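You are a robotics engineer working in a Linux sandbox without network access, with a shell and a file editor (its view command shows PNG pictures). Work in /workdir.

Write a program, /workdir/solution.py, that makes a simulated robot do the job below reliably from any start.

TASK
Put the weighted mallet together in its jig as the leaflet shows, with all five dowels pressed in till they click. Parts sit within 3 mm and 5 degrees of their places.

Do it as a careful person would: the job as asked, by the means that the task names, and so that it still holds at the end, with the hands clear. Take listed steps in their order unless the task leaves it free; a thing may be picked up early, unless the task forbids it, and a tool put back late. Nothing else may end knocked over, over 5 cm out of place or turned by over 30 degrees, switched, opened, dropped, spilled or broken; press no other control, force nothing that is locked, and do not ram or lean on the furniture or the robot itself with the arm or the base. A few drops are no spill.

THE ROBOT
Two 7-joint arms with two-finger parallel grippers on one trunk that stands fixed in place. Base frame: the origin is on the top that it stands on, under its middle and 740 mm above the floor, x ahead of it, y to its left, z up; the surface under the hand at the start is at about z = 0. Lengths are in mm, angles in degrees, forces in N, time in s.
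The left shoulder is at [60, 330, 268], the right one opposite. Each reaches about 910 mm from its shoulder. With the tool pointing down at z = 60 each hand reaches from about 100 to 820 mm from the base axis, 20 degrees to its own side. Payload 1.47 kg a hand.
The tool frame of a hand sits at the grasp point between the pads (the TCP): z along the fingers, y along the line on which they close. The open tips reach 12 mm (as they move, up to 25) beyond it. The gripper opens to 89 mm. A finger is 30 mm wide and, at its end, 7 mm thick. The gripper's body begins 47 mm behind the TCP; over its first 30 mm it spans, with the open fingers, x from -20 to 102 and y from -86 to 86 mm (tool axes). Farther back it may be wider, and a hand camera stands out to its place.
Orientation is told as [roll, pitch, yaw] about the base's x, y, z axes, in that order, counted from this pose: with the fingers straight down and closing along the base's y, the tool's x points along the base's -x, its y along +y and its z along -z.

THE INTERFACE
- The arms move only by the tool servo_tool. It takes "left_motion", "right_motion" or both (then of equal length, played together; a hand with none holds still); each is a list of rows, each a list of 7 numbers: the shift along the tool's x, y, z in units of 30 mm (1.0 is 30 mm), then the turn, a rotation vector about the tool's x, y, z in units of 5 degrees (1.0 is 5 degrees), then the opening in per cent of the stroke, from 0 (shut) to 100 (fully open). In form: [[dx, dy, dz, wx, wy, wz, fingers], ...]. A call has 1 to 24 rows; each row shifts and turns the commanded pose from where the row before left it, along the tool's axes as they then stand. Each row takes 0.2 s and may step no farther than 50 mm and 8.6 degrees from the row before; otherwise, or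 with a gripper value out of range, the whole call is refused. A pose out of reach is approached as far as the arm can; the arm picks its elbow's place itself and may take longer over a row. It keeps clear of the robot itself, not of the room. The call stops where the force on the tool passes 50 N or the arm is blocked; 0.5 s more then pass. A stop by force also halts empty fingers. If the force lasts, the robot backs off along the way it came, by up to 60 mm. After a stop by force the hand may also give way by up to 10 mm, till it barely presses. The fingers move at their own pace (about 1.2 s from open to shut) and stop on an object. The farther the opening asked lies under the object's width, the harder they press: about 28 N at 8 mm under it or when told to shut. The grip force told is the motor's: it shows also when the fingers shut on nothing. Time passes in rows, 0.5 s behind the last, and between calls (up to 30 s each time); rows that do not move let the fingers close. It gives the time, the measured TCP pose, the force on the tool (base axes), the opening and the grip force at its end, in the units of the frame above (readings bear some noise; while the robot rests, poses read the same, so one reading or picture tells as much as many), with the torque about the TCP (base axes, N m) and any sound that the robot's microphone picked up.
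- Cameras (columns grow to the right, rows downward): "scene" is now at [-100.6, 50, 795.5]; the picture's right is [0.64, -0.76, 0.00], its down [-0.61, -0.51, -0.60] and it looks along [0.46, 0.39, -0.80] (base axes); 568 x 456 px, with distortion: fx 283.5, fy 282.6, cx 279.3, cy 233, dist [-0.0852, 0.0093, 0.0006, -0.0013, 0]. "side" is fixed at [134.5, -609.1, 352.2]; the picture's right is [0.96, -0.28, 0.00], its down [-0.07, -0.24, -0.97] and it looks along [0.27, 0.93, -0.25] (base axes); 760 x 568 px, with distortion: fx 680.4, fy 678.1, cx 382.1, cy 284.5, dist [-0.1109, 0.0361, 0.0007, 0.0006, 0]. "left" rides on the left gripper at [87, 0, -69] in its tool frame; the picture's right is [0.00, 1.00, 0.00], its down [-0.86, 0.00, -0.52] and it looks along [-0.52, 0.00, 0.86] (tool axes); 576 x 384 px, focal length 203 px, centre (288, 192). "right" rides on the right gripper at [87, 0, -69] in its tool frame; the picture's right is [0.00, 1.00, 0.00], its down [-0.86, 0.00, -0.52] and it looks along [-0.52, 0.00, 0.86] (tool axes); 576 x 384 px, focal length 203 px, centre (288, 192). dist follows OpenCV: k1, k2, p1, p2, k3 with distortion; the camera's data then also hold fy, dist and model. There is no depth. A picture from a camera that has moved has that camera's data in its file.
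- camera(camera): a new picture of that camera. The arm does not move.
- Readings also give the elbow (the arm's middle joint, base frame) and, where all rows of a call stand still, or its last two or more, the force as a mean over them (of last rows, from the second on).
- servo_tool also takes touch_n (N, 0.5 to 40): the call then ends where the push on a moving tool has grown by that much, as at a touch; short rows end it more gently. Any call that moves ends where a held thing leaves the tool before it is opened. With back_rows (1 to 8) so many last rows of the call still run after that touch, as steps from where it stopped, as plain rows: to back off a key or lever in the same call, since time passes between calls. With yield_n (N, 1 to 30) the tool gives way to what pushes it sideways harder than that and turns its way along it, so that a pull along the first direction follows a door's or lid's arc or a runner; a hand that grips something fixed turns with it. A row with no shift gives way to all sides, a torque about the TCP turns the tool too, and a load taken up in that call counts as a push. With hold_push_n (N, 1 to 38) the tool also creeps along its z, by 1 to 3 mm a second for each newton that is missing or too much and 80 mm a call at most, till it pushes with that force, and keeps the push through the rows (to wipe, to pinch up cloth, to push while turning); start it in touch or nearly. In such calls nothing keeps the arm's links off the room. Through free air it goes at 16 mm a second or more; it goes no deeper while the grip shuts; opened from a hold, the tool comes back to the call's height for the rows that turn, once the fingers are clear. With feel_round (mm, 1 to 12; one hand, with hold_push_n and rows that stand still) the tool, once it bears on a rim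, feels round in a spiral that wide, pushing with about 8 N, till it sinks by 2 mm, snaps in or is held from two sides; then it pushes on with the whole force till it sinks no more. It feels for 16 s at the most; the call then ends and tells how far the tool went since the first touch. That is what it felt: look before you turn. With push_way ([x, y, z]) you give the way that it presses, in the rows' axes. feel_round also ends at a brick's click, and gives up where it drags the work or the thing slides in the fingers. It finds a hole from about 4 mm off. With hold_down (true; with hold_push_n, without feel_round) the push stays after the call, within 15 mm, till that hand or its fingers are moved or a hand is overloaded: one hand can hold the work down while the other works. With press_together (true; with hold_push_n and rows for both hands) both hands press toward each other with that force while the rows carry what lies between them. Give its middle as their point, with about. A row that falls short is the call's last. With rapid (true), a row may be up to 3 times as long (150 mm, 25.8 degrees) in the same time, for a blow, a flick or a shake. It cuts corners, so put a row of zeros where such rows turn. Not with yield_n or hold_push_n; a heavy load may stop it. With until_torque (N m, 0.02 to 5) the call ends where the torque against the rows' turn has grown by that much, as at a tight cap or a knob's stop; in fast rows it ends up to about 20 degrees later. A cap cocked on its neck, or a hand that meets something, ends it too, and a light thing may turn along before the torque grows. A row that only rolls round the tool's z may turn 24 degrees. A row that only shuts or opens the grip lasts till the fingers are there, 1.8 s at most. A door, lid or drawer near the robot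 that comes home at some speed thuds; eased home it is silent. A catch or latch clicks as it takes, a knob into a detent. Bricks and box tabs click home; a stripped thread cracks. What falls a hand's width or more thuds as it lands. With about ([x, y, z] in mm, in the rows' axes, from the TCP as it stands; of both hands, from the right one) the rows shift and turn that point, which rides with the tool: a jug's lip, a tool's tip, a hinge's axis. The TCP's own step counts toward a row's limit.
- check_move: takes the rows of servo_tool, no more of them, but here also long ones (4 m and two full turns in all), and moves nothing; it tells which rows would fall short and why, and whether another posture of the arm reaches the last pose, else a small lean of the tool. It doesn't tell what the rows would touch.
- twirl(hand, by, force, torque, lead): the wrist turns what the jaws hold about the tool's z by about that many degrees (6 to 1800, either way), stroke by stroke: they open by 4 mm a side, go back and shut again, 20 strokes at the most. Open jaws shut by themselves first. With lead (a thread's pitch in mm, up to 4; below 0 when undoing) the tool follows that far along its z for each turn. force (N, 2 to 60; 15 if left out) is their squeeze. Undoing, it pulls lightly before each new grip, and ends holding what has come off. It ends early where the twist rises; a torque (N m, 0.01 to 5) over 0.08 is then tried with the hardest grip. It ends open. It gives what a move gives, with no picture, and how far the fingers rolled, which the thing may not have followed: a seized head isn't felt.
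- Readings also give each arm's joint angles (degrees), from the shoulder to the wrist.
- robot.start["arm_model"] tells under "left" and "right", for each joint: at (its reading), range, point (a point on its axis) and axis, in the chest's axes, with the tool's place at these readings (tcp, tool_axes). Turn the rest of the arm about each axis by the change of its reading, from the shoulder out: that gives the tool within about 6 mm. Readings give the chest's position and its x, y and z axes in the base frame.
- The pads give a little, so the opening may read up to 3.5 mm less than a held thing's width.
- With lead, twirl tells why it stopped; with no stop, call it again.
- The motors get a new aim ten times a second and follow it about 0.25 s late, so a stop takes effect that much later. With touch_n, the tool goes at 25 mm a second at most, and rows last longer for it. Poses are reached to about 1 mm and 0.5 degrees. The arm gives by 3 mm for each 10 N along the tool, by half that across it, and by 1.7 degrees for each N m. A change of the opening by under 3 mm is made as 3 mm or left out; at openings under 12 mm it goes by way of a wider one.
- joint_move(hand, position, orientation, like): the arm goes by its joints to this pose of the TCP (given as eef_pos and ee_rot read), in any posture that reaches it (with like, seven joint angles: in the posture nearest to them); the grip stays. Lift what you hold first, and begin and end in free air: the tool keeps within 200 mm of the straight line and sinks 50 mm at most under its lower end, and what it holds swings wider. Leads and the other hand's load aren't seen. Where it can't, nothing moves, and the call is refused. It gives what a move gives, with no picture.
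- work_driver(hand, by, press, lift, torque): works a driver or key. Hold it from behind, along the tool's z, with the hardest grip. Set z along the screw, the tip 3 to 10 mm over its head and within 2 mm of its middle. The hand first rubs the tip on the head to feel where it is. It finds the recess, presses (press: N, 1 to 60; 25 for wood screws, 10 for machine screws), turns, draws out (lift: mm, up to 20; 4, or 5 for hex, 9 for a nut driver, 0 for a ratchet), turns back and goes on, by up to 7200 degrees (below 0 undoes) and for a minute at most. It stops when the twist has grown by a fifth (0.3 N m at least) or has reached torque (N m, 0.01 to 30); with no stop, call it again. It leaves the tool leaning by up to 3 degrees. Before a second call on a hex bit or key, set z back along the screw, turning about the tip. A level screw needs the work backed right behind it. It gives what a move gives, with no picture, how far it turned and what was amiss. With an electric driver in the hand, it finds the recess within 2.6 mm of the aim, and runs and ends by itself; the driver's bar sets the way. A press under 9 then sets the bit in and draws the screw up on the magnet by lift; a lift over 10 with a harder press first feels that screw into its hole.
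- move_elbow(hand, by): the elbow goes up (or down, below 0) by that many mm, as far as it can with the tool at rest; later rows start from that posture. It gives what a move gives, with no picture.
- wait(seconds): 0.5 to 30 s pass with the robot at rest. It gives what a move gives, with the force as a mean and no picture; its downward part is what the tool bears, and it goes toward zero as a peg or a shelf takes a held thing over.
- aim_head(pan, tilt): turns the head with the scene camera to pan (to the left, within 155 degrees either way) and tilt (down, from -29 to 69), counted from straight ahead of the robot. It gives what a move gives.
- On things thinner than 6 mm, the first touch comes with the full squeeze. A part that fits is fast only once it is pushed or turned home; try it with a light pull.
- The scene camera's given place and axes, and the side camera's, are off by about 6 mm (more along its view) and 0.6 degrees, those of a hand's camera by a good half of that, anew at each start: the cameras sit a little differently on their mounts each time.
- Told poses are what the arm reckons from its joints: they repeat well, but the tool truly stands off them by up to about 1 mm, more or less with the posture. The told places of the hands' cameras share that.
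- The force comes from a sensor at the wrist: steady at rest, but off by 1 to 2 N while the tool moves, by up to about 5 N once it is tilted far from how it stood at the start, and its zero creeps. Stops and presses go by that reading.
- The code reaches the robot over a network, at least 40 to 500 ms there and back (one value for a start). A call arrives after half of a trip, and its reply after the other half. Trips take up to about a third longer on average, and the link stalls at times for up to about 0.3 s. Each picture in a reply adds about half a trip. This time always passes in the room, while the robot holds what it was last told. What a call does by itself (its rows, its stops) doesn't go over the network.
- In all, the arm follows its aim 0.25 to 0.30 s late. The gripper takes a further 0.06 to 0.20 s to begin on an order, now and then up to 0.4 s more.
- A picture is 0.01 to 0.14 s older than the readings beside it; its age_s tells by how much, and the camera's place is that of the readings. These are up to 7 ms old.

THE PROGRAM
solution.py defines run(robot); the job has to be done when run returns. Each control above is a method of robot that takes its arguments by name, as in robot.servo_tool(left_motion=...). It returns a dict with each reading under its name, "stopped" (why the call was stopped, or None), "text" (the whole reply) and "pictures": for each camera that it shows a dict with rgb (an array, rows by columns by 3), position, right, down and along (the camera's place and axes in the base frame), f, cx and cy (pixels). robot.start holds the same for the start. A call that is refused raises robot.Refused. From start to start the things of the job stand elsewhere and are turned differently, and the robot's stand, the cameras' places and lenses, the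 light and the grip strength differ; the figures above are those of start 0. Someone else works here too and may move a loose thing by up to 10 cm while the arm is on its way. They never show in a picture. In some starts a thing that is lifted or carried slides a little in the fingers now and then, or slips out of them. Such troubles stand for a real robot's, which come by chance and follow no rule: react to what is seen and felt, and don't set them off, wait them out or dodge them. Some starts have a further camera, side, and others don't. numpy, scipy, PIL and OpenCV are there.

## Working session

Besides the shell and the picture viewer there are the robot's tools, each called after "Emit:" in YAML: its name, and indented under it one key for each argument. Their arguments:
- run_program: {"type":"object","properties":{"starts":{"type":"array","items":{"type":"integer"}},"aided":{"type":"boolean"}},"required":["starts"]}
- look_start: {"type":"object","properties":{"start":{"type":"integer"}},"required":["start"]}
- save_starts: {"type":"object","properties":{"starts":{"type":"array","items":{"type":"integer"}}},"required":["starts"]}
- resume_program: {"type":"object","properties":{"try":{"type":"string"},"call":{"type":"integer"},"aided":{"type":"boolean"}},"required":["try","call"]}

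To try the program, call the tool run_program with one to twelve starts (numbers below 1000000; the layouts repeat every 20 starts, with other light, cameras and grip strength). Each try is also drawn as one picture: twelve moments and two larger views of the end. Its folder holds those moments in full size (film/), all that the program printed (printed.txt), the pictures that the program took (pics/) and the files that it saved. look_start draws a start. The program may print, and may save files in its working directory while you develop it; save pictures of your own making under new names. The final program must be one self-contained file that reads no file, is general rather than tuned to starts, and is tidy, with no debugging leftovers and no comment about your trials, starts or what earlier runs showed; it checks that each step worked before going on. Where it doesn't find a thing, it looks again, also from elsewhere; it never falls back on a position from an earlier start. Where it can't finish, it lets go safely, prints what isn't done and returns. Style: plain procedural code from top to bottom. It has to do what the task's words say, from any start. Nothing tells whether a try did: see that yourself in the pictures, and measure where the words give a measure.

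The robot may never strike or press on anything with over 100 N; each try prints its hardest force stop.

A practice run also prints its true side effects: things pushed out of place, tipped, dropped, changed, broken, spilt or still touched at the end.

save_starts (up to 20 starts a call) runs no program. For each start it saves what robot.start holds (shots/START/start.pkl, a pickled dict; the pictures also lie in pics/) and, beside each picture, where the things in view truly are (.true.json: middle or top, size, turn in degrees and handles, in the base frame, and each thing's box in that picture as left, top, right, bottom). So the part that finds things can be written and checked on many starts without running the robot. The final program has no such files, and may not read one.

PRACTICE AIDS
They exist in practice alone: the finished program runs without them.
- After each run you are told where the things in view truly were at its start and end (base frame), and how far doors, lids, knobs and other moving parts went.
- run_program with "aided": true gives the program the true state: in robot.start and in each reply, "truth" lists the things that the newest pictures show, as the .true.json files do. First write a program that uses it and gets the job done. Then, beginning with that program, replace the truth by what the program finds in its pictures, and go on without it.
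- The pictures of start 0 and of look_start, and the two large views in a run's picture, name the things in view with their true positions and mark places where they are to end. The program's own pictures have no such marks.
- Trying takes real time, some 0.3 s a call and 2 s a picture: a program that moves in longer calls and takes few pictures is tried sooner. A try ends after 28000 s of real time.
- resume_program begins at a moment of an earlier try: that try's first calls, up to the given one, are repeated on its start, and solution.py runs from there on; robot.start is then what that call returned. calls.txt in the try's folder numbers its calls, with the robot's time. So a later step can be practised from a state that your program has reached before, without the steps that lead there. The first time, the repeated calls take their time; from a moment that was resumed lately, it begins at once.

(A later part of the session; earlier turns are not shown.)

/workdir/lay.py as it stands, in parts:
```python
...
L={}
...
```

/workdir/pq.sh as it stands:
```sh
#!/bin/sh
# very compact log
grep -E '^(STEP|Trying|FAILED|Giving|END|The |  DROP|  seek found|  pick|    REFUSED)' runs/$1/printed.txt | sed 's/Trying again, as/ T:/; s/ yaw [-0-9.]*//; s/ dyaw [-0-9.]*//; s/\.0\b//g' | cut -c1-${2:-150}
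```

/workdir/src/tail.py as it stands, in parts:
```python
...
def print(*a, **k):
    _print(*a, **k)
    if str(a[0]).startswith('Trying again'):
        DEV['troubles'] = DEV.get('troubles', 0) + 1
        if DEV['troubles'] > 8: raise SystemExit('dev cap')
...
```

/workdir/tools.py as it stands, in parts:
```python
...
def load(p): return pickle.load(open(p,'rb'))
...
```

Emit:
run_program:
  starts: [25,18,7,13,16,14]
  aided: true

```text
start 25: the program ran to its end; ended at 871 s after 537 calls; force stops 0; side effects: none; picture: runs/013_start25/film.png
truly, at the start (base frame, mm): marked cheek middle [213.0, 362.0, 9.0], turned -54.0 degrees; mallet handle middle [329.0, 242.0, 11.0], turned -93.0 degrees; red cheek middle [449.0, 376.0, 9.0], turned -90.0 degrees; core block middle [98.0, -188.0, 11.0], turned 160.0 degrees; brass weight middle [461.0, -37.0, 11.0], turned 1.0 degrees; core block middle [538.0, -184.0, 11.0], turned -159.0 degrees; brass weight middle [437.0, -109.0, 11.0], turned -121.0 degrees; dowel middle [258.0, -38.0, 31.0], turned -90.0 degrees; dowel middle [294.0, -82.0, 31.0], turned -90.0 degrees; dowel middle [330.0, -38.0, 31.0], turned -90.0 degrees; dowel middle [366.0, -82.0, 31.0], turned -90.0 degrees; dowel middle [402.0, -38.0, 31.0], turned -90.0 degrees; leaflet middle [601.0, 84.0, 133.0], turned -93.0 degrees; vice screw middle [326.0, -301.0, 18.0], turned -89.0 degrees; vice screw middle [326.0, -371.0, 18.0], turned -91.0 degrees; vice screw middle [326.0, -436.0, 18.0], turned -88.0 degrees
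truly, at the end (base frame, mm): marked cheek middle [416.0, 100.0, 17.0], turned 90.0 degrees; mallet handle middle [322.0, 100.0, 37.0], turned -90.0 degrees; red cheek middle [416.0, 100.0, 57.0], turned 90.0 degrees; core block middle [416.0, 141.0, 37.0], turned 90.0 degrees; brass weight middle [415.0, 59.0, 37.0], turned 3.0 degrees; core block middle [416.0, 59.0, 37.0], turned -90.0 degrees; brass weight middle [415.0, 141.0, 37.0], turned -98.0 degrees; dowel middle [396.0, 141.0, 39.0], turned -91.0 degrees; dowel middle [396.0, 59.0, 39.0], turned -74.0 degrees; dowel middle [416.0, 100.0, 39.0], turned -79.0 degrees; dowel middle [435.0, 141.0, 39.0], turned -88.0 degrees; dowel middle [436.0, 59.0, 39.0], turned -74.0 degrees; leaflet middle [603.0, 83.0, 133.0], turned -92.0 degrees; vice screw middle [326.0, -436.0, 18.0], turned -88.0 degrees; vice screw middle [326.0, -371.0, 18.0], turned -91.0 degrees; vice screw middle [326.0, -301.0, 18.0], turned -89.0 degrees
k 63 aim_at [789s]
  grip 0.65 d [0.2, -0.0, -0.2] rot [-0.0, 0.3, 0.0] reg [0.6, 0.0, 0.3] weight [416.3, 58.7, 65.3] yaw -0.3 tilt 0.3 | err [0.3, 0.7, 0.3] ttilt 1
    look 64 aim_at [793s]
  grip 0.68 d [0.2, 0.0, -0.2] rot [-0.0, 0.1, 0.0] reg [0.5, -0.0, 0.4] weight [415.6, 60.6, 65.7] yaw -0.3 tilt 0.3 | err [0.6, 0.6, 0.7] ttilt 1
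    look 65 aim_at [795s]
  grip 0.69 d [0.1, 0.0, -0.1] rot [-0.0, 0.1, 0.0] reg [0.7, 0.0, 0.6] weight [415.9, 58.9, 65.5] yaw -0.3 tilt 0.4 | err [0.9, -0.1, 0.5] ttilt 1
  lowered True height 14.2 (release 14, entry 22)
    look 66 inspect [807s]
  inspect 2.9 [0.56, 0.57, 0.57, 0.2, 0.16, 0.22, 0.11] off [-0.6, 0.1, 2.9] weight [415.2, 59.3, 39.4] yaw -0.2 tilt 0.0 | err [0.2, 0.3, 2.4] ttilt 0
    servo [414.9, 59.6, 71.7] aim [415.2, 59.3, 65.4] F [-0.1, -0.1, 0.2] gap 0.0  stopped in row 20 (left hand): the force on the tool changed by as muc
  pushed to 10 N: tcp z 71.7 clicks 5
  pressed 10: felt 0.3
    look 67 inspect [828s]
  inspect 0.3 [0.84, 0.56, 0.55, 0.18, 0.09, 0.22, 0.22] off [-0.3, 0.1, 0.3] weight [415.4, 59.3, 36.8] yaw -0.2 tilt 0.1 | err [0.4, 0.3, -0.2] ttilt 0
STEP ('red cheek', 0, 0) [828s] real 518
    jm left [460.0, 209.0, 110.0] like [20.0, 1.0, -1.0, 137.0, -8.0, 43.0, 25.0] got [27.0, 1.0, -8.0, 137.0, -8.0, 43.0, 25.0] 
    jm left [450.0, 355.0, 99.0] like [0.0, -2.0, 0.0, 143.0, -16.0, 40.0, -77.0] got [17.0, -2.0, -17.0, 143.0, -17.0, 40.0, -76.0] 
    look 68 line_up_over [836s]
  confirm True [0.9, 0.86, 0.39] red cheek [448.6, 376.3, 9.0] yaw 0.0 tilt 0.0 | err [-0.4, 0.3, 0.0] dyaw 0.0 ttilt 0
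  pick left final head -90 tilt 10 w 58.0+12 tcp [-0.0, -22.5, 26.4]
    look 69 aim_at [854s]
  grip 0.86 d [-0.8, -0.0, -0.3] rot [-0.1, -0.0, -0.1] reg [0.5, 0.3, -0.4] red cheek [416.3, 99.7, 90.7] yaw 179.6 tilt 0.2 | err [0.3, -0.3, -0.3] dyaw -0.4 ttilt 0
    look 70 aim_at [858s]
  grip 0.87 d [-0.0, 0.0, 0.0] rot [-0.0, -0.0, 0.0] reg [0.5, 0.3, -0.2] red cheek [416.2, 100.7, 82.2] yaw -179.9 tilt 0.5 | err [0.2, -0.3, 0.2] dyaw 0.1 ttilt 0
    servo [416.2, 122.9, 74.3] aim [416.1, 123.2, 71.3] F [-0.9, -0.8, 0.2] gap 58.1  stopped in row 15 (left hand): the force on the tool changed by as muc
  lowered True height 0.3 (release 0, entry 18)
    look 71 inspect [869s]
  inspect 0.1 [0.77, 0.77, 0.77, 0.23, 0.26, 0.27] off [0.4, 0.0, 0.1] red cheek [416.5, 100.5, 57.1] yaw -0.3 tilt 0.2 | err [0.5, 0.5, 0.1] dyaw -0.3 ttilt 0
The mallet is put together.
END [871s] real 538 looks 71

start 18: the program ran to its end; ended at 823 s after 526 calls; force stops 0; side effects: none; picture: runs/013_start18/film.png
truly, at the start (base frame, mm): marked cheek middle [153.0, 143.0, 9.0], turned -102.0 degrees; mallet handle middle [377.0, 252.0, 11.0], turned -95.0 degrees; red cheek middle [450.0, 376.0, 9.0], turned -107.0 degrees; core block middle [155.0, -202.0, 11.0], turned -126.0 degrees; brass weight middle [210.0, -118.0, 11.0], turned -36.0 degrees; core block middle [457.0, -201.0, 11.0], turned 72.0 degrees; brass weight middle [632.0, -207.0, 11.0], turned -33.0 degrees; dowel middle [308.0, -38.0, 31.0], turned -90.0 degrees; dowel middle [344.0, -82.0, 31.0], turned -90.0 degrees; dowel middle [380.0, -38.0, 31.0], turned -90.0 degrees; dowel middle [416.0, -82.0, 31.0], turned -90.0 degrees; dowel middle [452.0, -38.0, 31.0], turned -90.0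 degrees; vice screw middle [376.0, -301.0, 18.0], turned -89.0 degrees; vice screw middle [376.0, -371.0, 18.0], turned -91.0 degrees; vice screw middle [376.0, -436.0, 18.0], turned -88.0 degrees; leaflet middle [659.0, 134.0, 133.0], turned -96.0 degrees
truly, at the end (base frame, mm): marked cheek middle [464.0, 100.0, 17.0], turned -90.0 degrees; mallet handle middle [370.0, 100.0, 37.0], turned -90.0 degrees; red cheek middle [464.0, 99.0, 57.0], turned 89.0 degrees; core block middle [465.0, 141.0, 37.0], turned -90.0 degrees; brass weight middle [465.0, 141.0, 37.0], turned -31.0 degrees; core block middle [464.0, 59.0, 37.0], turned 90.0 degrees; brass weight middle [464.0, 59.0, 37.0], turned -34.0 degrees; dowel middle [445.0, 141.0, 39.0], turned -78.0 degrees; dowel middle [445.0, 59.0, 39.0], turned -89.0 degrees; dowel middle [464.0, 100.0, 39.0], turned -81.0 degrees; dowel middle [484.0, 141.0, 39.0], turned -90.0 degrees; dowel middle [484.0, 59.0, 39.0], turned -89.0 degrees; leaflet middle [666.0, 128.0, 133.0], turned -94.0 degrees; vice screw middle [376.0, -436.0, 18.0], turned -88.0 degrees; vice screw middle [376.0, -371.0, 18.0], turned -91.0 degrees; vice screw middle [376.0, -301.0, 18.0], turned -89.0 degrees
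 0 w 20+12 tcp [0.0, 0.0, 34.1]
    look 65 aim_at [726s]
  grip 0.71 d [-0.1, 0.1, 0.2] rot [-0.0, 0.3, -0.0] reg [0.2, -0.4, -0.3] weight [463.9, 57.5, 91.8] yaw -0.2 tilt 0.3 | err [0.9, -0.5, -0.2] ttilt 0
    look 66 aim_at [730s]
  grip 0.68 d [0.1, -0.0, -0.1] rot [-0.0, 0.3, -0.0] reg [0.3, -0.2, -0.4] weight [465.1, 58.6, 65.5] yaw -0.2 tilt 0.6 | err [1.1, -0.4, 0.5] ttilt 0
  lowered True height 13.8 (release 14, entry 22)
    look 67 inspect [742s]
  inspect 2.6 [0.55, 0.57, 0.57, 0.19, 0.12, 0.18, 0.08] off [-0.5, -0.0, 2.6] weight [464.0, 58.3, 39.1] yaw -0.3 tilt 0.0 | err [0.0, -0.7, 2.1] ttilt 0
    servo [464.5, 58.1, 73.0] aim [464.0, 58.3, 65.4] F [-0.1, -0.4, 0.6] gap 0.0  stopped in row 19 (left hand): the force on the tool changed by as muc
  pushed to 10 N: tcp z 73.0 clicks 5
  pressed 10: felt 1.6
    look 68 inspect [762s]
  inspect 0.7 [0.85, 0.84, 0.54, 0.12, 0.09, 0.25, 0.22] off [0.1, -0.1, 0.7] weight [464.6, 58.3, 37.2] yaw -0.3 tilt 0.0 | err [0.6, -0.7, 0.2] ttilt 0
STEP ('red cheek', 0, 0) [762s] real 474
    jm left [490.0, 176.0, 116.0] like [39.0, 8.0, -20.0, 127.0, 5.0, 47.0, 40.0] got [32.0, 8.0, -13.0, 127.0, 3.0, 46.0, 41.0] 
    jm left [484.0, 286.0, 110.0] like [44.0, 5.0, -40.0, 133.0, 10.0, 47.0, -44.0] got [37.0, 5.0, -33.0, 133.0, 9.0, 47.0, -44.0] 
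    jm left [452.0, 378.0, 99.0] like [49.0, 2.0, -60.0, 138.0, 15.0, 46.0, -129.0] got [38.0, 2.0, -48.0, 138.0, 14.0, 47.0, -128.0] 
    look 69 line_up_over [771s]
  confirm True [0.89, 0.85, 0.4] red cheek [450.6, 376.1, 9.0] yaw 163.2 tilt 0.0 | err [0.6, 0.1, -0.0] dyaw 0.2 ttilt 0
  pick left final head -107 tilt 10 w 58.0+12 tcp [-0.0, -1.1, 26.4]
    look 70 aim_at [790s]
  grip 0.80 d [-0.3, 0.1, 0.1] rot [-0.0, -0.0, 0.1] reg [0.0, -0.0, -0.2] red cheek [465.9, 99.1, 91.1] yaw -0.7 tilt 0.2 | err [0.9, 0.1, 0.1] dyaw 0.3 ttilt 0
    look 71 aim_at [792s]
  grip 0.82 d [-0.1, 0.0, -0.0] rot [-0.0, 0.1, 0.0] reg [0.2, -0.0, 0.2] red cheek [466.0, 99.0, 82.1] yaw -0.2 tilt 0.1 | err [1.0, 0.0, 0.1] dyaw -0.2 ttilt 0
    servo [465.7, 99.3, 91.3] aim [465.3, 99.2, 71.7] F [-0.8, 0.0, 0.0] gap 57.9  stopped in row 7 (left hand): the force on the tool changed by as much
  lowered True height 0.1 (release 0, entry 18)
    look 72 inspect [821s]
  inspect 0.5 [0.75, 0.74, 0.73, 0.72, 0.19, 0.13] off [-0.3, -0.5, 0.5] red cheek [465.4, 99.0, 57.5] yaw -0.7 tilt 0.1 | err [1.4, 0.0, 0.5] dyaw 0.3 ttilt 0
The mallet is put together.
END [823s] real 525 looks 72

start 7: the program ran to its end; ended at 861 s after 531 calls; force stops 0; side effects: none; picture: runs/013_start7/film.png
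truly, at the start (base frame, mm): marked cheek middle [137.0, 528.0, 9.0], turned -58.0 degrees; mallet handle middle [411.0, 512.0, 11.0], turned -98.0 degrees; red cheek middle [400.0, 635.0, 9.0], turned -125.0 degrees; core block middle [181.0, 236.0, 11.0], turned 92.0 degrees; brass weight middle [501.0, 210.0, 11.0], turned -10.0 degrees; core block middle [292.0, 100.0, 11.0], turned 126.0 degrees; brass weight middle [182.0, 36.0, 11.0], turned -40.0 degrees; dowel middle [308.0, 212.0, 31.0], turned -90.0 degrees; dowel middle [344.0, 168.0, 31.0], turned -90.0 degrees; dowel middle [380.0, 212.0, 31.0], turned -90.0 degrees; dowel middle [416.0, 168.0, 31.0], turned -90.0 degrees; dowel middle [452.0, 212.0, 31.0], turned -90.0 degrees; vice screw middle [376.0, -51.0, 18.0], turned -89.0 degrees; vice screw middle [376.0, -121.0, 18.0], turned -91.0 degrees; vice screw middle [376.0, -186.0, 18.0], turned -88.0 degrees; leaflet middle [672.0, 414.0, 133.0], turned -88.0 degrees
truly, at the end (base frame, mm): marked cheek middle [464.0, 351.0, 17.0], turned 90.0 degrees; mallet handle middle [370.0, 351.0, 37.0], turned -90.0 degrees; red cheek middle [464.0, 350.0, 57.0], turned -90.0 degrees; core block middle [464.0, 392.0, 37.0], turned -90.0 degrees; brass weight middle [463.0, 310.0, 37.0], turned -15.0 degrees; core block middle [464.0, 310.0, 37.0], turned -90.0 degrees; brass weight middle [464.0, 393.0, 37.0], turned -33.0 degrees; dowel middle [445.0, 392.0, 39.0], turned -90.0 degrees; dowel middle [445.0, 310.0, 39.0], turned -81.0 degrees; dowel middle [464.0, 351.0, 39.0], turned -59.0 degrees; dowel middle [484.0, 392.0, 38.0], turned -78.0 degrees; dowel middle [484.0, 309.0, 39.0], turned -90.0 degrees; leaflet middle [672.0, 414.0,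 133.0], turned -88.0 degrees; padauk socket knob middle [365.0, -532.0, 17.0], turned -68.0 degrees; vice screw middle [376.0, -186.0, 18.0], turned -88.0 degrees; walnut socket knob middle [365.0, -668.0, 17.0], turned -79.0 degrees
rot [0.0, 0.0, -0.0] reg [-0.3, -0.3, -0.3] weight [465.1, 309.6, 91.7] yaw 0.4 tilt 0.1 | err [0.1, 0.6, 0.7] ttilt 0
    look 70 aim_at [780s]
  grip 0.68 d [0.2, 0.1, -0.2] rot [-0.0, 0.1, 0.0] reg [-0.2, -0.4, -0.4] weight [463.7, 311.0, 65.4] yaw -0.2 tilt 0.2 | err [-0.3, 0.0, 0.4] ttilt 0
    look 71 aim_at [783s]
  grip 0.64 d [0.2, 0.0, -0.2] rot [-0.0, 0.0, 0.0] reg [-0.1, -0.4, -0.3] weight [463.9, 311.0, 66.3] yaw 0.3 tilt 0.2 | err [-0.1, 0.0, 1.3] ttilt 0
    look 72 aim_at [786s]
  grip 0.68 d [0.0, 0.0, 0.0] rot [-0.0, 0.1, 0.0] reg [0.0, -0.4, -0.3] weight [465.3, 310.9, 65.1] yaw 0.3 tilt 0.4 | err [0.3, -0.1, 1.1] ttilt 1
  lowered True height 14.1 (release 14, entry 22)
    look 73 inspect [798s]
  inspect 3.3 [0.6, 0.62, 0.62, 0.14, 0.15, 0.23, 0.13] off [-0.7, -0.0, 3.3] weight [463.7, 310.7, 39.8] yaw 0.2 tilt 0.0 | err [-0.3, 0.7, 2.8] ttilt 0
    servo [463.5, 310.6, 71.7] aim [463.7, 310.7, 65.4] F [-0.5, 0.3, 0.8] gap 0.0  stopped in row 19 (left hand): the force on the tool changed by as muc
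  pushed to 10 N: tcp z 71.7 clicks 5
  pressed 10: felt 0.3
    look 74 inspect [823s]
  inspect 0.6 [0.84, 0.83, 0.53, 0.15, 0.11, 0.3, 0.29] off [-0.7, -0.1, 0.6] weight [463.7, 310.7, 37.1] yaw 0.2 tilt 0.1 | err [-0.3, 0.7, 0.1] ttilt 0
STEP ('red cheek', 0, 0) [823s] real 443
    look 75 line_up_over [828s]
  confirm True [0.77, 0.73, 0.3] red cheek [399.2, 635.5, 9.0] yaw 144.8 tilt 0.0 | err [-0.8, 0.5, -0.0] dyaw -0.2 ttilt 0
  pick left final head 55 tilt 0 w 58.0+12 tcp [0.0, 0.0, 24.1]
    jm left [464.0, 351.0, 106.0] like [-3.0, -1.0, 0.0, 141.0, -0.0, 41.0, 87.0] got [-16.0, -1.0, 13.0, 141.0, 0.0, 41.0, 87.0] 
    look 76 aim_at [842s]
  grip 0.86 d [0.2, 0.1, 0.2] rot [-0.1, 0.2, 0.0] reg [-0.4, 0.1, -0.3] red cheek [464.1, 350.9, 91.1] yaw -179.7 tilt 0.5 | err [0.1, 0.9, 0.1] dyaw 0.3 ttilt 1
    look 77 aim_at [845s]
  grip 0.87 d [-0.0, 0.0, 0.0] rot [-0.1, 0.0, -0.0] reg [-0.2, 0.3, -0.0] red cheek [463.6, 350.6, 81.8] yaw -179.7 tilt 0.1 | err [-0.4, 0.6, 0.8] dyaw 0.3 ttilt 0
    servo [463.6, 350.3, 72.6] aim [463.6, 350.6, 68.8] F [0.5, 0.5, 0.7] gap 58.0  stopped in row 15 (left hand): the force on the tool changed by as muc
  lowered True height 0.3 (release 0, entry 18)
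    look 78 inspect [858s]
  inspect 0.6 [0.78, 0.78, 0.78, 0.39, 0.26, 0.18] off [-0.6, -0.1, 0.6] red cheek [463.2, 350.5, 57.6] yaw -0.2 tilt 0.0 | err [-0.8, 0.5, 0.6] dyaw -0.2 ttilt 0
The mallet is put together.
END [861s] real 459 looks 78

start 13: the program ran to its end; ended at 779 s after 490 calls; force stops 0; side effects: none; picture: runs/013_start13/film.png
truly, at the start (base frame, mm): marked cheek middle [247.0, 364.0, 9.0], turned -82.0 degrees; mallet handle middle [306.0, 241.0, 11.0], turned -89.0 degrees; red cheek middle [463.0, 385.0, 9.0], turned -163.0 degrees; core block middle [132.0, -4.0, 11.0], turned -144.0 degrees; brass weight middle [512.0, -186.0, 11.0], turned 65.0 degrees; core block middle [417.0, -209.0, 11.0], turned 116.0 degrees; brass weight middle [166.0, -256.0, 11.0], turned 8.0 degrees; dowel middle [258.0, -38.0, 31.0], turned -90.0 degrees; dowel middle [294.0, -82.0, 31.0], turned -90.0 degrees; dowel middle [330.0, -38.0, 31.0], turned -90.0 degrees; dowel middle [366.0, -82.0, 31.0], turned -90.0 degrees; dowel middle [402.0, -38.0, 31.0], turned -90.0 degrees; leaflet middle [615.0, 82.0, 133.0], turned -90.0 degrees; vice screw middle [326.0, -301.0, 18.0], turned -89.0 degrees; vice screw middle [326.0, -371.0, 18.0], turned -91.0 degrees; vice screw middle [326.0, -436.0, 18.0], turned -88.0 degrees
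truly, at the end (base frame, mm): marked cheek middle [414.0, 101.0, 17.0], turned 90.0 degrees; mallet handle middle [320.0, 100.0, 37.0], turned -90.0 degrees; red cheek middle [414.0, 101.0, 57.0], turned -90.0 degrees; core block middle [415.0, 142.0, 37.0], turned -90.0 degrees; brass weight middle [414.0, 60.0, 37.0], turned 63.0 degrees; core block middle [414.0, 60.0, 37.0], turned -89.0 degrees; brass weight middle [415.0, 142.0, 37.0], turned 14.0 degrees; dowel middle [395.0, 142.0, 40.0], turned -77.0 degrees; dowel middle [395.0, 60.0, 39.0], turned -89.0 degrees; dowel middle [414.0, 101.0, 39.0], turned -89.0 degrees; dowel middle [434.0, 142.0, 39.0], turned -90.0 degrees; dowel middle [434.0, 60.0, 39.0], turned -79.0 degrees; leaflet middle [615.0, 82.0, 133.0], turned -90.0 degrees; vice screw middle [326.0, -436.0, 18.0], turned -88.0 degrees; vice screw middle [326.0, -371.0, 18.0], turned -91.0 degrees; vice screw middle [326.0, -301.0, 18.0], turned -89.0 degrees
rip 0.54 d [0.4, -0.0, -0.4] rot [0.0, 0.2, -0.0] reg [0.1, 0.8, 0.1] weight [415.2, 59.4, 66.4] yaw 0.2 tilt 0.4 | err [0.2, 0.4, 0.4] ttilt 6
    servo [412.2, 59.6, 79.8] aim [412.5, 59.3, 73.7] F [0.1, -0.3, -1.6] gap 19.9  stopped in row 7 (left hand): the force on the tool changed by as much
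  lowered True height 14.5 (release 14, entry 22)
    look 57 inspect [712s]
  inspect 7.2 [0.3, 0.48, 0.49, 0.49, 0.16, 0.21, 0.19] off [0.4, -0.1, 7.2] weight [415.6, 59.5, 43.7] yaw 0.4 tilt 0.0 | err [1.6, 0.5, 6.7] ttilt 0
    servo [415.5, 59.5, 80.4] aim [415.6, 59.5, 65.4] F [0.1, -0.4, -1.3] gap 0.0  stopped in row 15 (left hand): the force on the tool changed by as muc
  pushed to 10 N: tcp z 72.0 clicks 5
  pressed 10: felt 0.6
    look 58 inspect [738s]
  inspect 0.4 [0.83, 0.84, 0.47, 0.14, 0.11, 0.23, 0.21] off [-0.7, 0.1, 0.4] weight [414.6, 59.6, 36.9] yaw 0.4 tilt 0.1 | err [0.6, 0.6, -0.1] ttilt 0
STEP ('red cheek', 0, 0) [738s] real 451
    jm left [462.0, 386.0, 97.0] like [32.0, 0.0, -40.0, 141.0, 0.0, 39.0, 9.0] got [12.0, 0.0, -20.0, 141.0, 0.0, 39.0, 10.0] 
    look 59 line_up_over [743s]
  confirm True [0.74, 0.7, 0.3] red cheek [462.1, 385.8, 9.0] yaw 107.5 tilt 0.0 | err [-0.9, 0.8, 0.0] dyaw 0.5 ttilt 0
  pick left final head 17 tilt 0 w 58.0+12 tcp [0.0, 0.0, 24.1]
    look 60 aim_at [757s]
  grip 0.70 d [-0.6, -0.0, 1.1] rot [0.0, -0.1, -0.2] reg [-0.3, 0.6, -0.6] red cheek [415.0, 101.1, 89.4] yaw -179.6 tilt 0.1 | err [-1.0, 0.1, -0.6] dyaw 0.4 ttilt 0
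    look 61 aim_at [760s]
  grip 0.69 d [-0.0, 0.0, 0.0] rot [0.0, -0.1, -0.0] reg [-0.2, 0.6, -0.6] red cheek [414.3, 99.8, 81.9] yaw -179.6 tilt 0.0 | err [-0.7, -0.2, -1.1] dyaw 0.4 ttilt 0
    look 62 aim_at [763s]
  grip 0.69 d [0.0, -0.0, -0.0] rot [0.0, 0.0, 0.0] reg [-0.3, 0.7, -0.6] red cheek [415.2, 100.1, 81.7] yaw -179.6 tilt 0.0 | err [-0.8, 0.1, -0.3] dyaw 0.4 ttilt 0
    servo [414.6, 100.2, 90.5] aim [414.8, 100.5, 69.9] F [-0.3, -0.2, -0.8] gap 58.1  stopped in row 6 (left hand): the force on the tool changed by as much
    servo [413.7, 100.6, 73.3] aim [414.8, 100.5, 90.5] F [-0.2, 0.3, -0.8] gap 58.1  FEEL stopped in row 3 (left hand): it sank and bears again, or is held from
  lowered True height 0.1 (release 0, entry 18)
    look 63 inspect [778s]
  inspect 0.1 [0.67, 0.67, 0.33, 0.32, 0.32, 0.32] off [-1.4, 0.1, 0.1] red cheek [413.4, 100.5, 57.1] yaw 0.5 tilt 0.1 | err [-0.6, -0.5, 0.1] dyaw 0.5 ttilt 0
The mallet is put together.
END [779s] real 475 looks 63

start 16: the program ran to its end; ended at 690 s after 461 calls; force stops 0; side effects: none; picture: runs/013_start16/film.png
truly, at the start (base frame, mm): marked cheek middle [215.0, 410.0, 9.0], turned -17.0 degrees; mallet handle middle [422.0, 311.0, 11.0], turned -96.0 degrees; red cheek middle [424.0, 424.0, 9.0], turned 85.0 degrees; core block middle [151.0, -7.0, 11.0], turned -90.0 degrees; brass weight middle [257.0, -38.0, 11.0], turned -91.0 degrees; core block middle [189.0, -235.0, 11.0], turned 49.0 degrees; brass weight middle [435.0, -130.0, 11.0], turned 142.0 degrees; dowel middle [308.0, 12.0, 31.0], turned -90.0 degrees; dowel middle [344.0, -32.0, 31.0], turned -90.0 degrees; dowel middle [380.0, 12.0, 31.0], turned -90.0 degrees; dowel middle [416.0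, -32.0, 31.0], turned -90.0 degrees; dowel middle [452.0, 12.0, 31.0], turned -90.0 degrees; leaflet middle [673.0, 87.0, 133.0], turned -88.0 degrees; vice screw middle [376.0, -251.0, 18.0], turned -89.0 degrees; vice screw middle [376.0, -321.0, 18.0], turned -91.0 degrees
truly, at the end (base frame, mm): marked cheek middle [466.0, 149.0, 17.0], turned 90.0 degrees; mallet handle middle [372.0, 149.0, 37.0], turned -90.0 degrees; red cheek middle [467.0, 149.0, 57.0], turned 90.0 degrees; core block middle [466.0, 191.0, 37.0], turned -90.0 degrees; brass weight middle [466.0, 191.0, 37.0], turned -93.0 degrees; core block middle [466.0, 108.0, 37.0], turned 90.0 degrees; brass weight middle [465.0, 109.0, 37.0], turned 148.0 degrees; dowel middle [447.0, 190.0, 39.0], turned -89.0 degrees; dowel middle [447.0, 108.0, 39.0], turned -90.0 degrees; dowel middle [466.0, 149.0, 39.0], turned -77.0 degrees; dowel middle [486.0, 190.0, 39.0], turned -82.0 degrees; dowel middle [486.0, 108.0, 39.0], turned -78.0 degrees; leaflet middle [673.0, 87.0, 133.0], turned -88.0 degrees; vice screw middle [376.0, -386.0, 18.0], turned -88.0 degrees; vice screw middle [376.0, -321.0, 18.0], turned -91.0 degrees; vice screw middle [376.0, -251.0, 18.0], turned -89.0 degrees
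 -0.5, -0.5] ttilt 0
  pick left final head 0 tilt 0 w 20+12 tcp [0.0, 0.0, 34.1]
    look 57 aim_at [611s]
  grip 0.71 d [0.3, 0.1, 0.1] rot [-0.0, 0.2, 0.0] reg [0.1, 0.0, 0.1] weight [465.1, 110.3, 92.8] yaw -0.6 tilt 0.0 | err [0.1, 0.3, 0.8] ttilt 0
    look 58 aim_at [615s]
  grip 0.61 d [0.1, -0.0, -0.1] rot [-0.0, 0.1, -0.0] reg [0.3, -0.1, 0.1] weight [464.7, 110.2, 65.2] yaw -0.6 tilt 0.1 | err [0.7, 0.2, 0.2] ttilt 0
  lowered True height 14.3 (release 14, entry 22)
    look 59 inspect [626s]
  inspect 2.7 [0.57, 0.58, 0.58, 0.13, 0.08, 0.12, 0.08] off [-0.6, 0.1, 2.7] weight [464.0, 110.4, 39.2] yaw -0.7 tilt 0.0 | err [-1.0, 0.4, 2.2] ttilt 0
    servo [464.8, 110.0, 72.3] aim [464.0, 110.4, 65.4] F [0.3, -0.1, 0.6] gap 0.0  stopped in row 19 (left hand): the force on the tool changed by as muc
  pushed to 10 N: tcp z 72.3 clicks 5
  pressed 10: felt 0.9
    look 60 inspect [647s]
  inspect 0.4 [0.83, 0.82, 0.55, 0.15, 0.07, 0.27, 0.23] off [0.3, -0.1, 0.4] weight [464.9, 110.2, 36.9] yaw -0.7 tilt 0.0 | err [-0.1, 0.2, -0.1] ttilt 0
STEP ('red cheek', 0, 0) [647s] real 369
    look 61 line_up_over [651s]
  confirm True [0.92, 0.88, 0.15] red cheek [424.6, 424.3, 9.0] yaw 175.2 tilt 0.0 | err [0.6, 0.3, -0.0] dyaw 0.2 ttilt 0
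  pick left final head 85 tilt 0 w 58.0+12 tcp [0.0, 0.0, 24.1]
    look 62 aim_at [664s]
  grip 0.77 d [-0.1, 0.2, 0.6] rot [-0.0, 0.0, 0.1] reg [0.2, 0.6, -0.2] red cheek [465.1, 151.9, 90.0] yaw 179.1 tilt 0.2 | err [0.1, 0.9, -0.0] dyaw 0.1 ttilt 0
    look 63 aim_at [667s]
  grip 0.79 d [0.0, -0.0, -0.0] rot [0.0, 0.0, -0.0] reg [0.2, 0.4, -0.3] red cheek [464.5, 150.3, 81.8] yaw 179.6 tilt 0.3 | err [0.5, 0.3, -0.2] dyaw -0.4 ttilt 0
    look 64 aim_at [671s]
  grip 0.77 d [-0.0, 0.0, 0.0] rot [0.0, 0.0, -0.0] reg [0.2, 0.5, -0.3] red cheek [465.4, 150.5, 82.4] yaw 179.1 tilt 0.2 | err [0.4, 0.5, 0.4] dyaw 0.1 ttilt 0
    servo [465.1, 149.9, 90.4] aim [464.8, 150.0, 69.8] F [0.7, -0.1, 0.3] gap 58.0  stopped in row 6 (left hand): the force on the tool changed by as much
    servo [466.6, 148.7, 72.9] aim [464.8, 150.0, 90.4] F [0.0, 0.2, 0.2] gap 58.0  FEEL stopped in row 3 (left hand): it sank and bears again, or is held from
  lowered True height 0.1 (release 0, entry 18)
    look 65 inspect [688s]
  inspect 0.4 [0.77, 0.76, 0.34, 0.34, 0.3, 0.22] off [1.9, -1.6, 0.4] red cheek [466.8, 149.0, 57.4] yaw -0.2 tilt 0.2 | err [-0.2, 0.0, 0.4] dyaw -0.2 ttilt 0
The mallet is put together.
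END [690s] real 405 looks 65

start 14: the program ran to its end; ended at 971 s after 589 calls; force stops 0; side effects: none; picture: runs/013_start14/film.png
truly, at the start (base frame, mm): marked cheek middle [176.0, 264.0, 9.0], turned -105.0 degrees; mallet handle middle [459.0, 423.0, 11.0], turned -168.0 degrees; red cheek middle [282.0, 452.0, 9.0], turned 130.0 degrees; core block middle [177.0, -146.0, 11.0], turned 55.0 degrees; brass weight middle [525.0, -129.0, 11.0], turned 6.0 degrees; core block middle [524.0, 49.0, 11.0], turned -111.0 degrees; brass weight middle [183.0, 31.0, 11.0], turned -138.0 degrees; dowel middle [308.0, 62.0, 31.0], turned -90.0 degrees; dowel middle [344.0, 18.0, 31.0], turned -90.0 degrees; dowel middle [380.0, 62.0, 31.0], turned -90.0 degrees; dowel middle [416.0, 18.0, 31.0], turned -90.0 degrees; dowel middle [452.0, 62.0, 31.0], turned -90.0 degrees; vice screw middle [376.0, -201.0, 18.0], turned -89.0 degrees; leaflet middle [678.0, 189.0, 133.0], turned -89.0 degrees; vice screw middle [376.0, -271.0, 18.0], turned -91.0 degrees; vice screw middle [376.0, -336.0, 18.0], turned -88.0 degrees
truly, at the end (base frame, mm): marked cheek middle [465.0, 201.0, 17.0], turned -90.0 degrees; mallet handle middle [371.0, 200.0, 37.0], turned -89.0 degrees; red cheek middle [467.0, 202.0, 57.0], turned -90.0 degrees; core block middle [466.0, 243.0, 37.0], turned 90.0 degrees; brass weight middle [466.0, 160.0, 37.0], turned 12.0 degrees; core block middle [466.0, 160.0, 37.0], turned -90.0 degrees; brass weight middle [466.0, 243.0, 37.0], turned -140.0 degrees; dowel middle [447.0, 242.0, 39.0], turned -90.0 degrees; dowel middle [446.0, 160.0, 39.0], turned -89.0 degrees; dowel middle [466.0, 201.0, 40.0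], turned -77.0 degrees; dowel middle [486.0, 242.0, 39.0], turned -90.0 degrees; dowel middle [485.0, 160.0, 39.0], turned -78.0 degrees; leaflet middle [678.0, 189.0, 133.0], turned -89.0 degrees; vice screw middle [376.0, -336.0, 18.0], turned -88.0 degrees; vice screw middle [376.0, -271.0, 18.0], turned -91.0 degrees; vice screw middle [376.0, -201.0, 18.0], turned -89.0 degrees
 (3 views) weight [465.7, 160.9, 39.1] yaw -0.4 tilt 0.1 | err [-0.3, 0.9, 2.1] ttilt 0
    look 88 look_at [880s]
    look 89 look_at [884s]
    look 90 look_at [888s]
  anyhow 24 0.61 (3 views) weight [465.7, 161.0, 38.6] yaw -0.4 tilt 0.1 | err [-0.3, 1.0, 1.6] ttilt 0
  seek found weight [465.7, 161.0, 38.6] yaw -0.4 tilt 0.1 | err [-0.3, 1.0, 1.6] ttilt 0
    look 91 inspect [893s]
  inspect 2.4 [0.62, 0.64, 0.63, 0.59, 0.15, 0.26, 0.15] off [-0.4, 0.6, 2.4] weight [465.1, 160.4, 38.9] yaw -0.4 tilt 0.1 | err [-0.9, 0.4, 1.9] ttilt 0
    servo [465.3, 160.5, 72.1] aim [465.1, 160.4, 65.4] F [0.7, 0.4, 0.7] gap 0.0  stopped in row 19 (left hand): the force on the tool changed by as muc
  pushed to 10 N: tcp z 72.1 clicks 5
  pressed 10: felt 0.7
    look 92 inspect [917s]
  inspect 0.6 [0.82, 0.82, 0.53, 0.12, 0.13, 0.29, 0.27] off [0.3, -0.0, 0.6] weight [465.8, 159.8, 37.1] yaw -0.4 tilt 0.0 | err [-0.2, -0.2, 0.1] ttilt 0
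STEP ('red cheek', 0, 0) [917s] real 516
    look 93 line_up_over [925s]
  confirm True [0.81, 0.77] red cheek [281.6, 452.5, 9.0] yaw 40.0 tilt 0.0 | err [-0.4, 0.5, 0.0] dyaw -0.0 ttilt 0
  pick left final head -50 tilt 0 w 58.0+12 tcp [0.0, 0.0, 24.1]
    look 94 aim_at [942s]
  grip 0.70 d [-0.3, 0.0, 0.2] rot [0.0, -0.1, 0.2] reg [0.2, 0.2, -0.3] red cheek [466.2, 200.1, 90.7] yaw 179.1 tilt 0.3 | err [0.2, 0.1, -0.3] dyaw 0.1 ttilt 0
    look 95 aim_at [945s]
  grip 0.70 d [0.0, 0.0, 0.0] rot [0.1, 0.0, 0.0] reg [0.1, 0.1, -0.3] red cheek [465.8, 200.4, 82.0] yaw 179.7 tilt 0.2 | err [-0.2, 0.4, 0.0] dyaw -0.3 ttilt 0
    servo [466.1, 200.1, 90.5] aim [465.2, 200.0, 69.7] F [0.9, 0.2, 0.4] gap 58.0  stopped in row 6 (left hand): the force on the tool changed by as much
    servo [466.6, 199.4, 82.8] aim [465.2, 200.0, 90.5] F [1.1, 0.4, 0.8] gap 58.0  FEEL stopped in row 3 (left hand): it sank and bears again, or is held from
    servo [466.7, 199.3, 82.8] aim [466.6, 199.4, 69.4] F [0.8, 0.4, 0.7] gap 58.0  stopped in row 3 (left hand): the force on the tool changed by as much
    servo [466.5, 202.3, 71.5] aim [466.6, 199.4, 82.8] F [0.3, 0.5, 1.5] gap 58.0  FEEL stopped in row 3 (left hand): it sank and bears again, or is held from
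  lowered True height -0.9 (release 0, entry 18)
    look 96 inspect [968s]
  inspect 0.5 [0.66, 0.66, 0.31, 0.27, 0.18, 0.25] off [0.9, 0.8, 0.5] red cheek [466.6, 201.0, 57.5] yaw -0.3 tilt 0.1 | err [-0.4, -1.0, 0.5] dyaw -0.3 ttilt 0
The mallet is put together.
END [971s] real 552 looks 96
```

```bash
cd /workdir; for s in 25 18 7 13 16 14; do echo "== $s"; ./pq.sh 013_start$s 130 | grep -v -E "^STEP \('dowel|pick left final head [-0-9]* tilt 0 w 10"; done
```

```text
== 25
STEP ('marked cheek', 0, 0) [52s] real 73
  pick left final head -54 tilt 10 w 58+12 tcp [0, 20.4, 29.4]
 T: the fingers did not close on the marked cheek.
  pick left spare [305, 101, 16] head -54 tilt 12 w 58+12 tcp [0, -1.3, 26.8]
  pick left final head -0 tilt 0 w 58+12 tcp [0, 0, 27.1]
STEP ('handle', 0, 0) [468s] real 259
  pick left final head -3 tilt 0 w 32+12 tcp [-88, 0, 31.6]
STEP ('block', 0, 41) [506s] real 276
  pick left spare [330, 243, 0] head 69 tilt 25 w 48+12 tcp [3.3, 0, 34.1]
  pick left final head 90 tilt 0 w 58+12 tcp [0, 0, 28.1]
STEP ('block', 0, -41) [620s] real 380
  pick left final head -160 tilt 10 w 58+11 tcp [0, 9, 30.4]
STEP ('weight', 0, 41) [715s] real 460
  pick left final head -15 tilt 0 w 20+12 tcp [0, 0, 34.1]
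STEP ('weight', 0, -41) [768s] real 487
  pick left final head 0 tilt 0 w 20+12 tcp [0, 0, 34.1]
STEP ('red cheek', 0, 0) [828s] real 518
  pick left final head -90 tilt 10 w 58+12 tcp [-0, -22.5, 26.4]
The mallet is put together.
END [871s] real 538 looks 71
== 18
STEP ('marked cheek', 0, 0) [49s] real 78
  pick left final head 78 tilt 10 w 58+12 tcp [0, -1.1, 29.4]
STEP ('handle', 0, 0) [399s] real 234
  pick left final head -5 tilt 0 w 32+12 tcp [-88, 0, 31.6]
STEP ('block', 0, 41) [433s] real 247
  pick left spare [356, 46, 16] head 54 tilt 12 w 58+12 tcp [0, -1.3, 30.8]
  pick left final head 90 tilt 0 w 58+12 tcp [0, 0, 28.1]
STEP ('block', 0, -41) [502s] real 287
  pick left final head 71 tilt 0 w 58+12 tcp [0, 0, 28.1]
STEP ('weight', 0, 41) [544s] real 315
  pick left final head 0 tilt 0 w 20+12 tcp [0, 0, 34.1]
STEP ('weight', 0, -41) [596s] real 350
  pick left spare [356, 46, 16] head -15 tilt 25 w 20+12 tcp [-4.1, 1.1, 35.1]
 T: the weight is not where it was.
  seek found weight [355.3, 46.4, 26.5] tilt 0 | err [0.3, -0.6, -0.5] ttilt 0
  pick left final head 0 tilt 0 w 20+12 tcp [0, 0, 34.1]
STEP ('red cheek', 0, 0) [762s] real 474
  pick left final head -107 tilt 10 w 58+12 tcp [-0, -1.1, 26.4]
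The mallet is put together.
END [823s] real 525 looks 72
== 7
STEP ('marked cheek', 0, 0) [52s] real 75
 T: the marked cheek does not keep its place.
  pick left final head -58 tilt 10 w 58+12 tcp [0, 1.1, 29.4]
STEP ('handle', 0, 0) [534s] real 280
  pick left final head -8 tilt 0 w 32+12 tcp [-88, 0, 31.6]
STEP ('block', 0, 41) [573s] real 297
  pick left final head -88 tilt 0 w 58+12 tcp [0, 0, 28.1]
STEP ('block', 0, -41) [620s] real 327
  pick left final head -54 tilt 0 w 58+12 tcp [0, 0, 28.1]
 T: the fingers did not close on the block.
  pick left final head -42 tilt 0 w 58+12 tcp [0, 0, 28.1]
STEP ('weight', 0, 41) [686s] real 362
  pick left final head 0 tilt 0 w 20+12 tcp [0, 0, 34.1]
STEP ('weight', 0, -41) [756s] real 407
  pick left final head 0 tilt 0 w 20+12 tcp [0, 0, 34.1]
STEP ('red cheek', 0, 0) [823s] real 443
  pick left final head 55 tilt 0 w 58+12 tcp [0, 0, 24.1]
The mallet is put together.
END [861s] real 459 looks 78
== 13
STEP ('marked cheek', 0, 0) [51s] real 71
  pick left final head -82 tilt 10 w 58+12 tcp [0, -1.1, 29.4]
STEP ('handle', 0, 0) [416s] real 224
  pick left final head 0 tilt 0 w 32+12 tcp [-88, 0, 31.6]
STEP ('block', 0, 41) [453s] real 240
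  pick left final head 36 tilt 0 w 58+12 tcp [0, 0, 28.1]
STEP ('block', 0, -41) [497s] real 262
  pick left final head -64 tilt 0 w 58+12 tcp [0, 0, 28.1]
STEP ('weight', 0, 41) [538s] real 284
  pick left spare [304, 46, 16] head 15 tilt 25 w 20+12 tcp [4.1, 1.1, 35.1]
  pick left final head 0 tilt 0 w 20+12 tcp [0, 0, 34.1]
STEP ('weight', 0, -41) [654s] real 387
  pick left final head 0 tilt 0 w 20+12 tcp [0, 0, 34.1]
STEP ('red cheek', 0, 0) [738s] real 451
  pick left final head 17 tilt 0 w 58+12 tcp [0, 0, 24.1]
The mallet is put together.
END [779s] real 475 looks 63
== 16
STEP ('marked cheek', 0, 0) [46s] real 70
  pick left final head -17 tilt 10 w 58+12 tcp [0, -22.5, 29.4]
STEP ('handle', 0, 0) [420s] real 232
  pick left final head -6 tilt 0 w 32+12 tcp [-88, 0, 31.6]
STEP ('block', 0, 41) [459s] real 250
  pick left final head 90 tilt 0 w 58+12 tcp [0, 0, 28.1]
STEP ('block', 0, -41) [500s] real 275
  pick left final head 49 tilt 10 w 58+12 tcp [0, -1.1, 30.4]
STEP ('weight', 0, 41) [541s] real 297
  pick left final head 0 tilt 0 w 20+12 tcp [0, 0, 34.1]
STEP ('weight', 0, -41) [594s] real 335
  pick left final head 0 tilt 0 w 20+12 tcp [0, 0, 34.1]
STEP ('red cheek', 0, 0) [647s] real 369
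  pick left final head 85 tilt 0 w 58+12 tcp [0, 0, 24.1]
The mallet is put together.
END [690s] real 405 looks 65
== 14
STEP ('marked cheek', 0, 0) [55s] real 75
  pick left final head 75 tilt 10 w 58+12 tcp [0, 44, 29.4]
STEP ('handle', 0, 0) [440s] real 234
  pick left final head -78 tilt 0 w 32+12 tcp [-88, 0, 31.6]
STEP ('block', 0, 41) [480s] real 249
  pick left final head 55 tilt 0 w 58+12 tcp [0, 0, 28.1]
 T: the block slipped out of the fingers.
  seek found block [180, -140.8, 11] tilt 0 | err [-0, 0.2, 0] ttilt 0
  pick left final head 54 tilt 0 w 58+12 tcp [0, 0, 28.1]
STEP ('block', 0, -41) [576s] real 299
  pick left final head 69 tilt 0 w 58+12 tcp [0, 0, 28.1]
 T: the block slipped out of the fingers.
  seek found block [524.8, 50.1, 11] tilt 0 | err [-0.2, 0.1, 0] ttilt 0
  pick left final head 68 tilt 0 w 58+12 tcp [0, 0, 28.1]
 T: the block slipped out of the fingers.
  seek found block [526.3, 49.1, 11] tilt 0 | err [0.3, 0.1, 0] ttilt 0
  pick left final head 69 tilt 0 w 58+12 tcp [0, 0, 28.1]
STEP ('weight', 0, 41) [753s] real 437
  pick left final head 0 tilt 0 w 20+12 tcp [0, 0, 34.1]
STEP ('weight', 0, -41) [816s] real 468
  pick left final head 0 tilt 0 w 20+12 tcp [0, 0, 34.1]
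 T: the weight is not to be seen in its place.
  seek found weight [465.7, 161, 38.6] tilt 0.1 | err [-0.3, 1, 1.6] ttilt 0
STEP ('red cheek', 0, 0) [917s] real 516
  pick left final head -50 tilt 0 w 58+12 tcp [0, 0, 24.1]
The mallet is put together.
END [971s] real 552 looks 96
```

```bash
cd /workdir; cat > t18.py <<'EOF'
import sys,glob,pickle
for run in sys.argv[1:]:
    last=None
    for p in sorted(glob.glob(f'runs/{run}/v*.pkl')):
        d=pickle.load(open(p,'rb'))
        l=[(i['centre'],i['yaw']) for i in d['truth'] or [] if i['name']=='leaflet']
        if l and l!=last: print(run,p[-8:],d['hand'],d['tag'][0],d['reading']['time_s'],l); last=l
    print([(t['pose'][:3,3].round(),t['pose'][:3,1].round(2)) for t in d['things'] if t['kind']=='leaflet'])
EOF
python t18.py 013_start25 013_start18
```

```text
013_start25 v001.pkl left look_at 20.8 [([601.0, 84.0, 133.0], -93.0)]
013_start25 v007.pkl left look_at 52.1 [([624.0, -610.0, 133.0], -90.0)]
013_start25 v010.pkl left line_up_over 143.4 [([601.0, 84.0, 133.0], -93.0)]
013_start25 v044.pkl left line_up_over 531.5 [([624.0, -610.0, 133.0], -90.0)]
013_start25 v045.pkl left line_up_over 589.7 [([601.0, 84.0, 133.0], -93.0)]
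013_start25 v049.pkl left line_up_over 630.9 [([603.0, 83.0, 133.0], -92.0)]
[(array([506.,  84.,   0.]), array([0.04, 1.  , 0.  ])), (array([ 527., -624.,    0.]), array([0.01, 1.  , 0.  ]))]
013_start18 v001.pkl left look_at 20.3 [([659.0, 134.0, 133.0], -96.0)]
013_start18 v056.pkl left line_up_over 628.3 [([666.0, 128.0, 133.0], -94.0)]
[(array([566., 144.,   0.]), array([0.11, 0.99, 0.  ])), (array([ 583., -619.,    0.]), array([0., 1., 0.]))]
```

```bash
cd /workdir; python - <<'EOF'
from lay import L
print([i for i in L[18] if i[0]=='leaflet'],[i for i in L[5] if i[0]=='leaflet'])
EOF
grep -n -A14 "STEP ('weight', 0, -41)" runs/013_start18/printed.txt | cut -c1-200; echo; grep -n -A12 "STEP ('block', 0, -41)" runs/013_start25/printed.txt | cut -c1-200; grep -n -E " (59[0-9]|6[0-3][0-9])\.[0-9]" runs/013_start18/calls.txt | cut -c1-220 | head -20
```

```text
[('leaflet', [659.0, 134.0, 133.0], [420.0, 193.0, 265.0], -96.0)] [('leaflet', [601.0, 84.0, 133.0], [420.0, 193.0, 265.0], -93.0)]
212:STEP ('weight', 0, -41) [596s] real 350
213-  planning took 25
214-    look 56 line_up_over [628s]
215-  confirm True [0.58, 0.54] weight [633.4, -208.3, 10.5] yaw -0.1 tilt 0.0 | err [1.4, -1.3, -0.5] ttilt 0
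216-  planning took 23
217-  pick left spare [356.0, 46.0, 16.0] head -15 tilt 25 w 20+12 tcp [-4.1, 1.1, 35.1]
218-    servo [351.6, 46.9, 50.4] aim [351.6, 47.0, 48.1] F [-0.2, -0.1, -0.4] gap 20.1  stopped in row 12 (left hand): the force on the tool changed by as muc
219-    look 57 line_up_over [679s]
220-  confirm False [0.26, 0.0, 0.0] weight [355.7, 45.9, 26.5] yaw -0.1 tilt 0.0 | err [0.7, -1.1, -0.5] ttilt 0
221-Trying again, as the weight is not where it was.
222-  seek weight [355.7, 45.9, 26.5] yaw -0.1 tilt 0.0 | err [0.7, -1.1, -0.5] ttilt 0 [679s]
223-    look 58 look_at [683s]
224-    look 59 look_at [687s]
225-    look 60 look_at [690s]
226-  anyhow 150 0.68 (3 views) weight [355.0, 46.4, 26.5] yaw 0.0 tilt 0.0 | err [-0.0, -0.6, -0.5] ttilt 0

204:STEP ('block', 0, -41) [620s] real 380
205-    look 49 line_up_over [631s]
206-  confirm True [0.88, 0.84] block [537.5, -184.7, 11.0] yaw 110.4 tilt 0.0 | err [-0.5, -0.7, -0.0] dyaw -0.6 ttilt 0
207-  pick left final head -160 tilt 10 w 58.0+11 tcp [0.0, 9.0, 30.4]
208-    look 50 aim_at [647s]
209-  grip 0.77 d [-0.7, -0.1, 5.7] rot [-0.1, 0.2, 0.1] reg [0.3, 0.1, -0.2] block [416.8, 61.2, 87.4] yaw 179.8 tilt 0.2 | err [0.8, 1.2, -0.6] dyaw -0.2 ttilt 0
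210-    look 51 aim_at [650s]
211-  grip 0.80 d [-0.2, 0.0, 0.1] rot [-0.0, -0.0, 0.0] reg [0.3, 0.1, -0.3] block [415.3, 59.8, 84.2] yaw 179.7 tilt 0.2 | err [0.3, 1.8, -0.8] dyaw -0.3 ttilt 0
212-    look 52 aim_at [653s]
213-  grip 0.81 d [0.0, -0.0, -0.0] rot [-0.0, -0.0, -0.0] reg [0.3, 0.1, -0.1] block [416.2, 59.0, 83.9] yaw 179.7 tilt 0.3 | err [0.2, 2.0, -1.1] dyaw -0.3 ttilt 1
214-    servo [415.6, 48.5, 100.9] aim [415.4, 48.8, 59.2] F [0.0, -0.4, 0.1] gap 58.1  stopped in row 6 (left hand): the force on the tool changed by as much
215-    servo [418.5, 48.4, 100.3] aim [418.7, 48.8, 58.9] F [-1.3, -0.7, 0.7] gap 58.1  stopped in row 3 (left hand): the force on the tool changed by as much
216-    servo [418.3, 46.5, 100.3] aim [419.1, 46.2, 58.9] F [-0.5, -0.1, 0.2] gap 58.1  stopped in row 3 (left hand): the force on the tool changed by as much
413:413 590.1 s servo_tool
414:414 591.1 s servo_tool
415:415 592.1 s servo_tool
416:416 594.1 s servo_tool
417:417 595.0 s servo_tool
418:418 596.0 s wait
419:419 596.1 s camera
420:420 624.7 s joint_move
421:421 626.0 s joint_move
422:422 627.3 s joint_move
423:423 628.3 s wait
424:424 628.4 s camera
```

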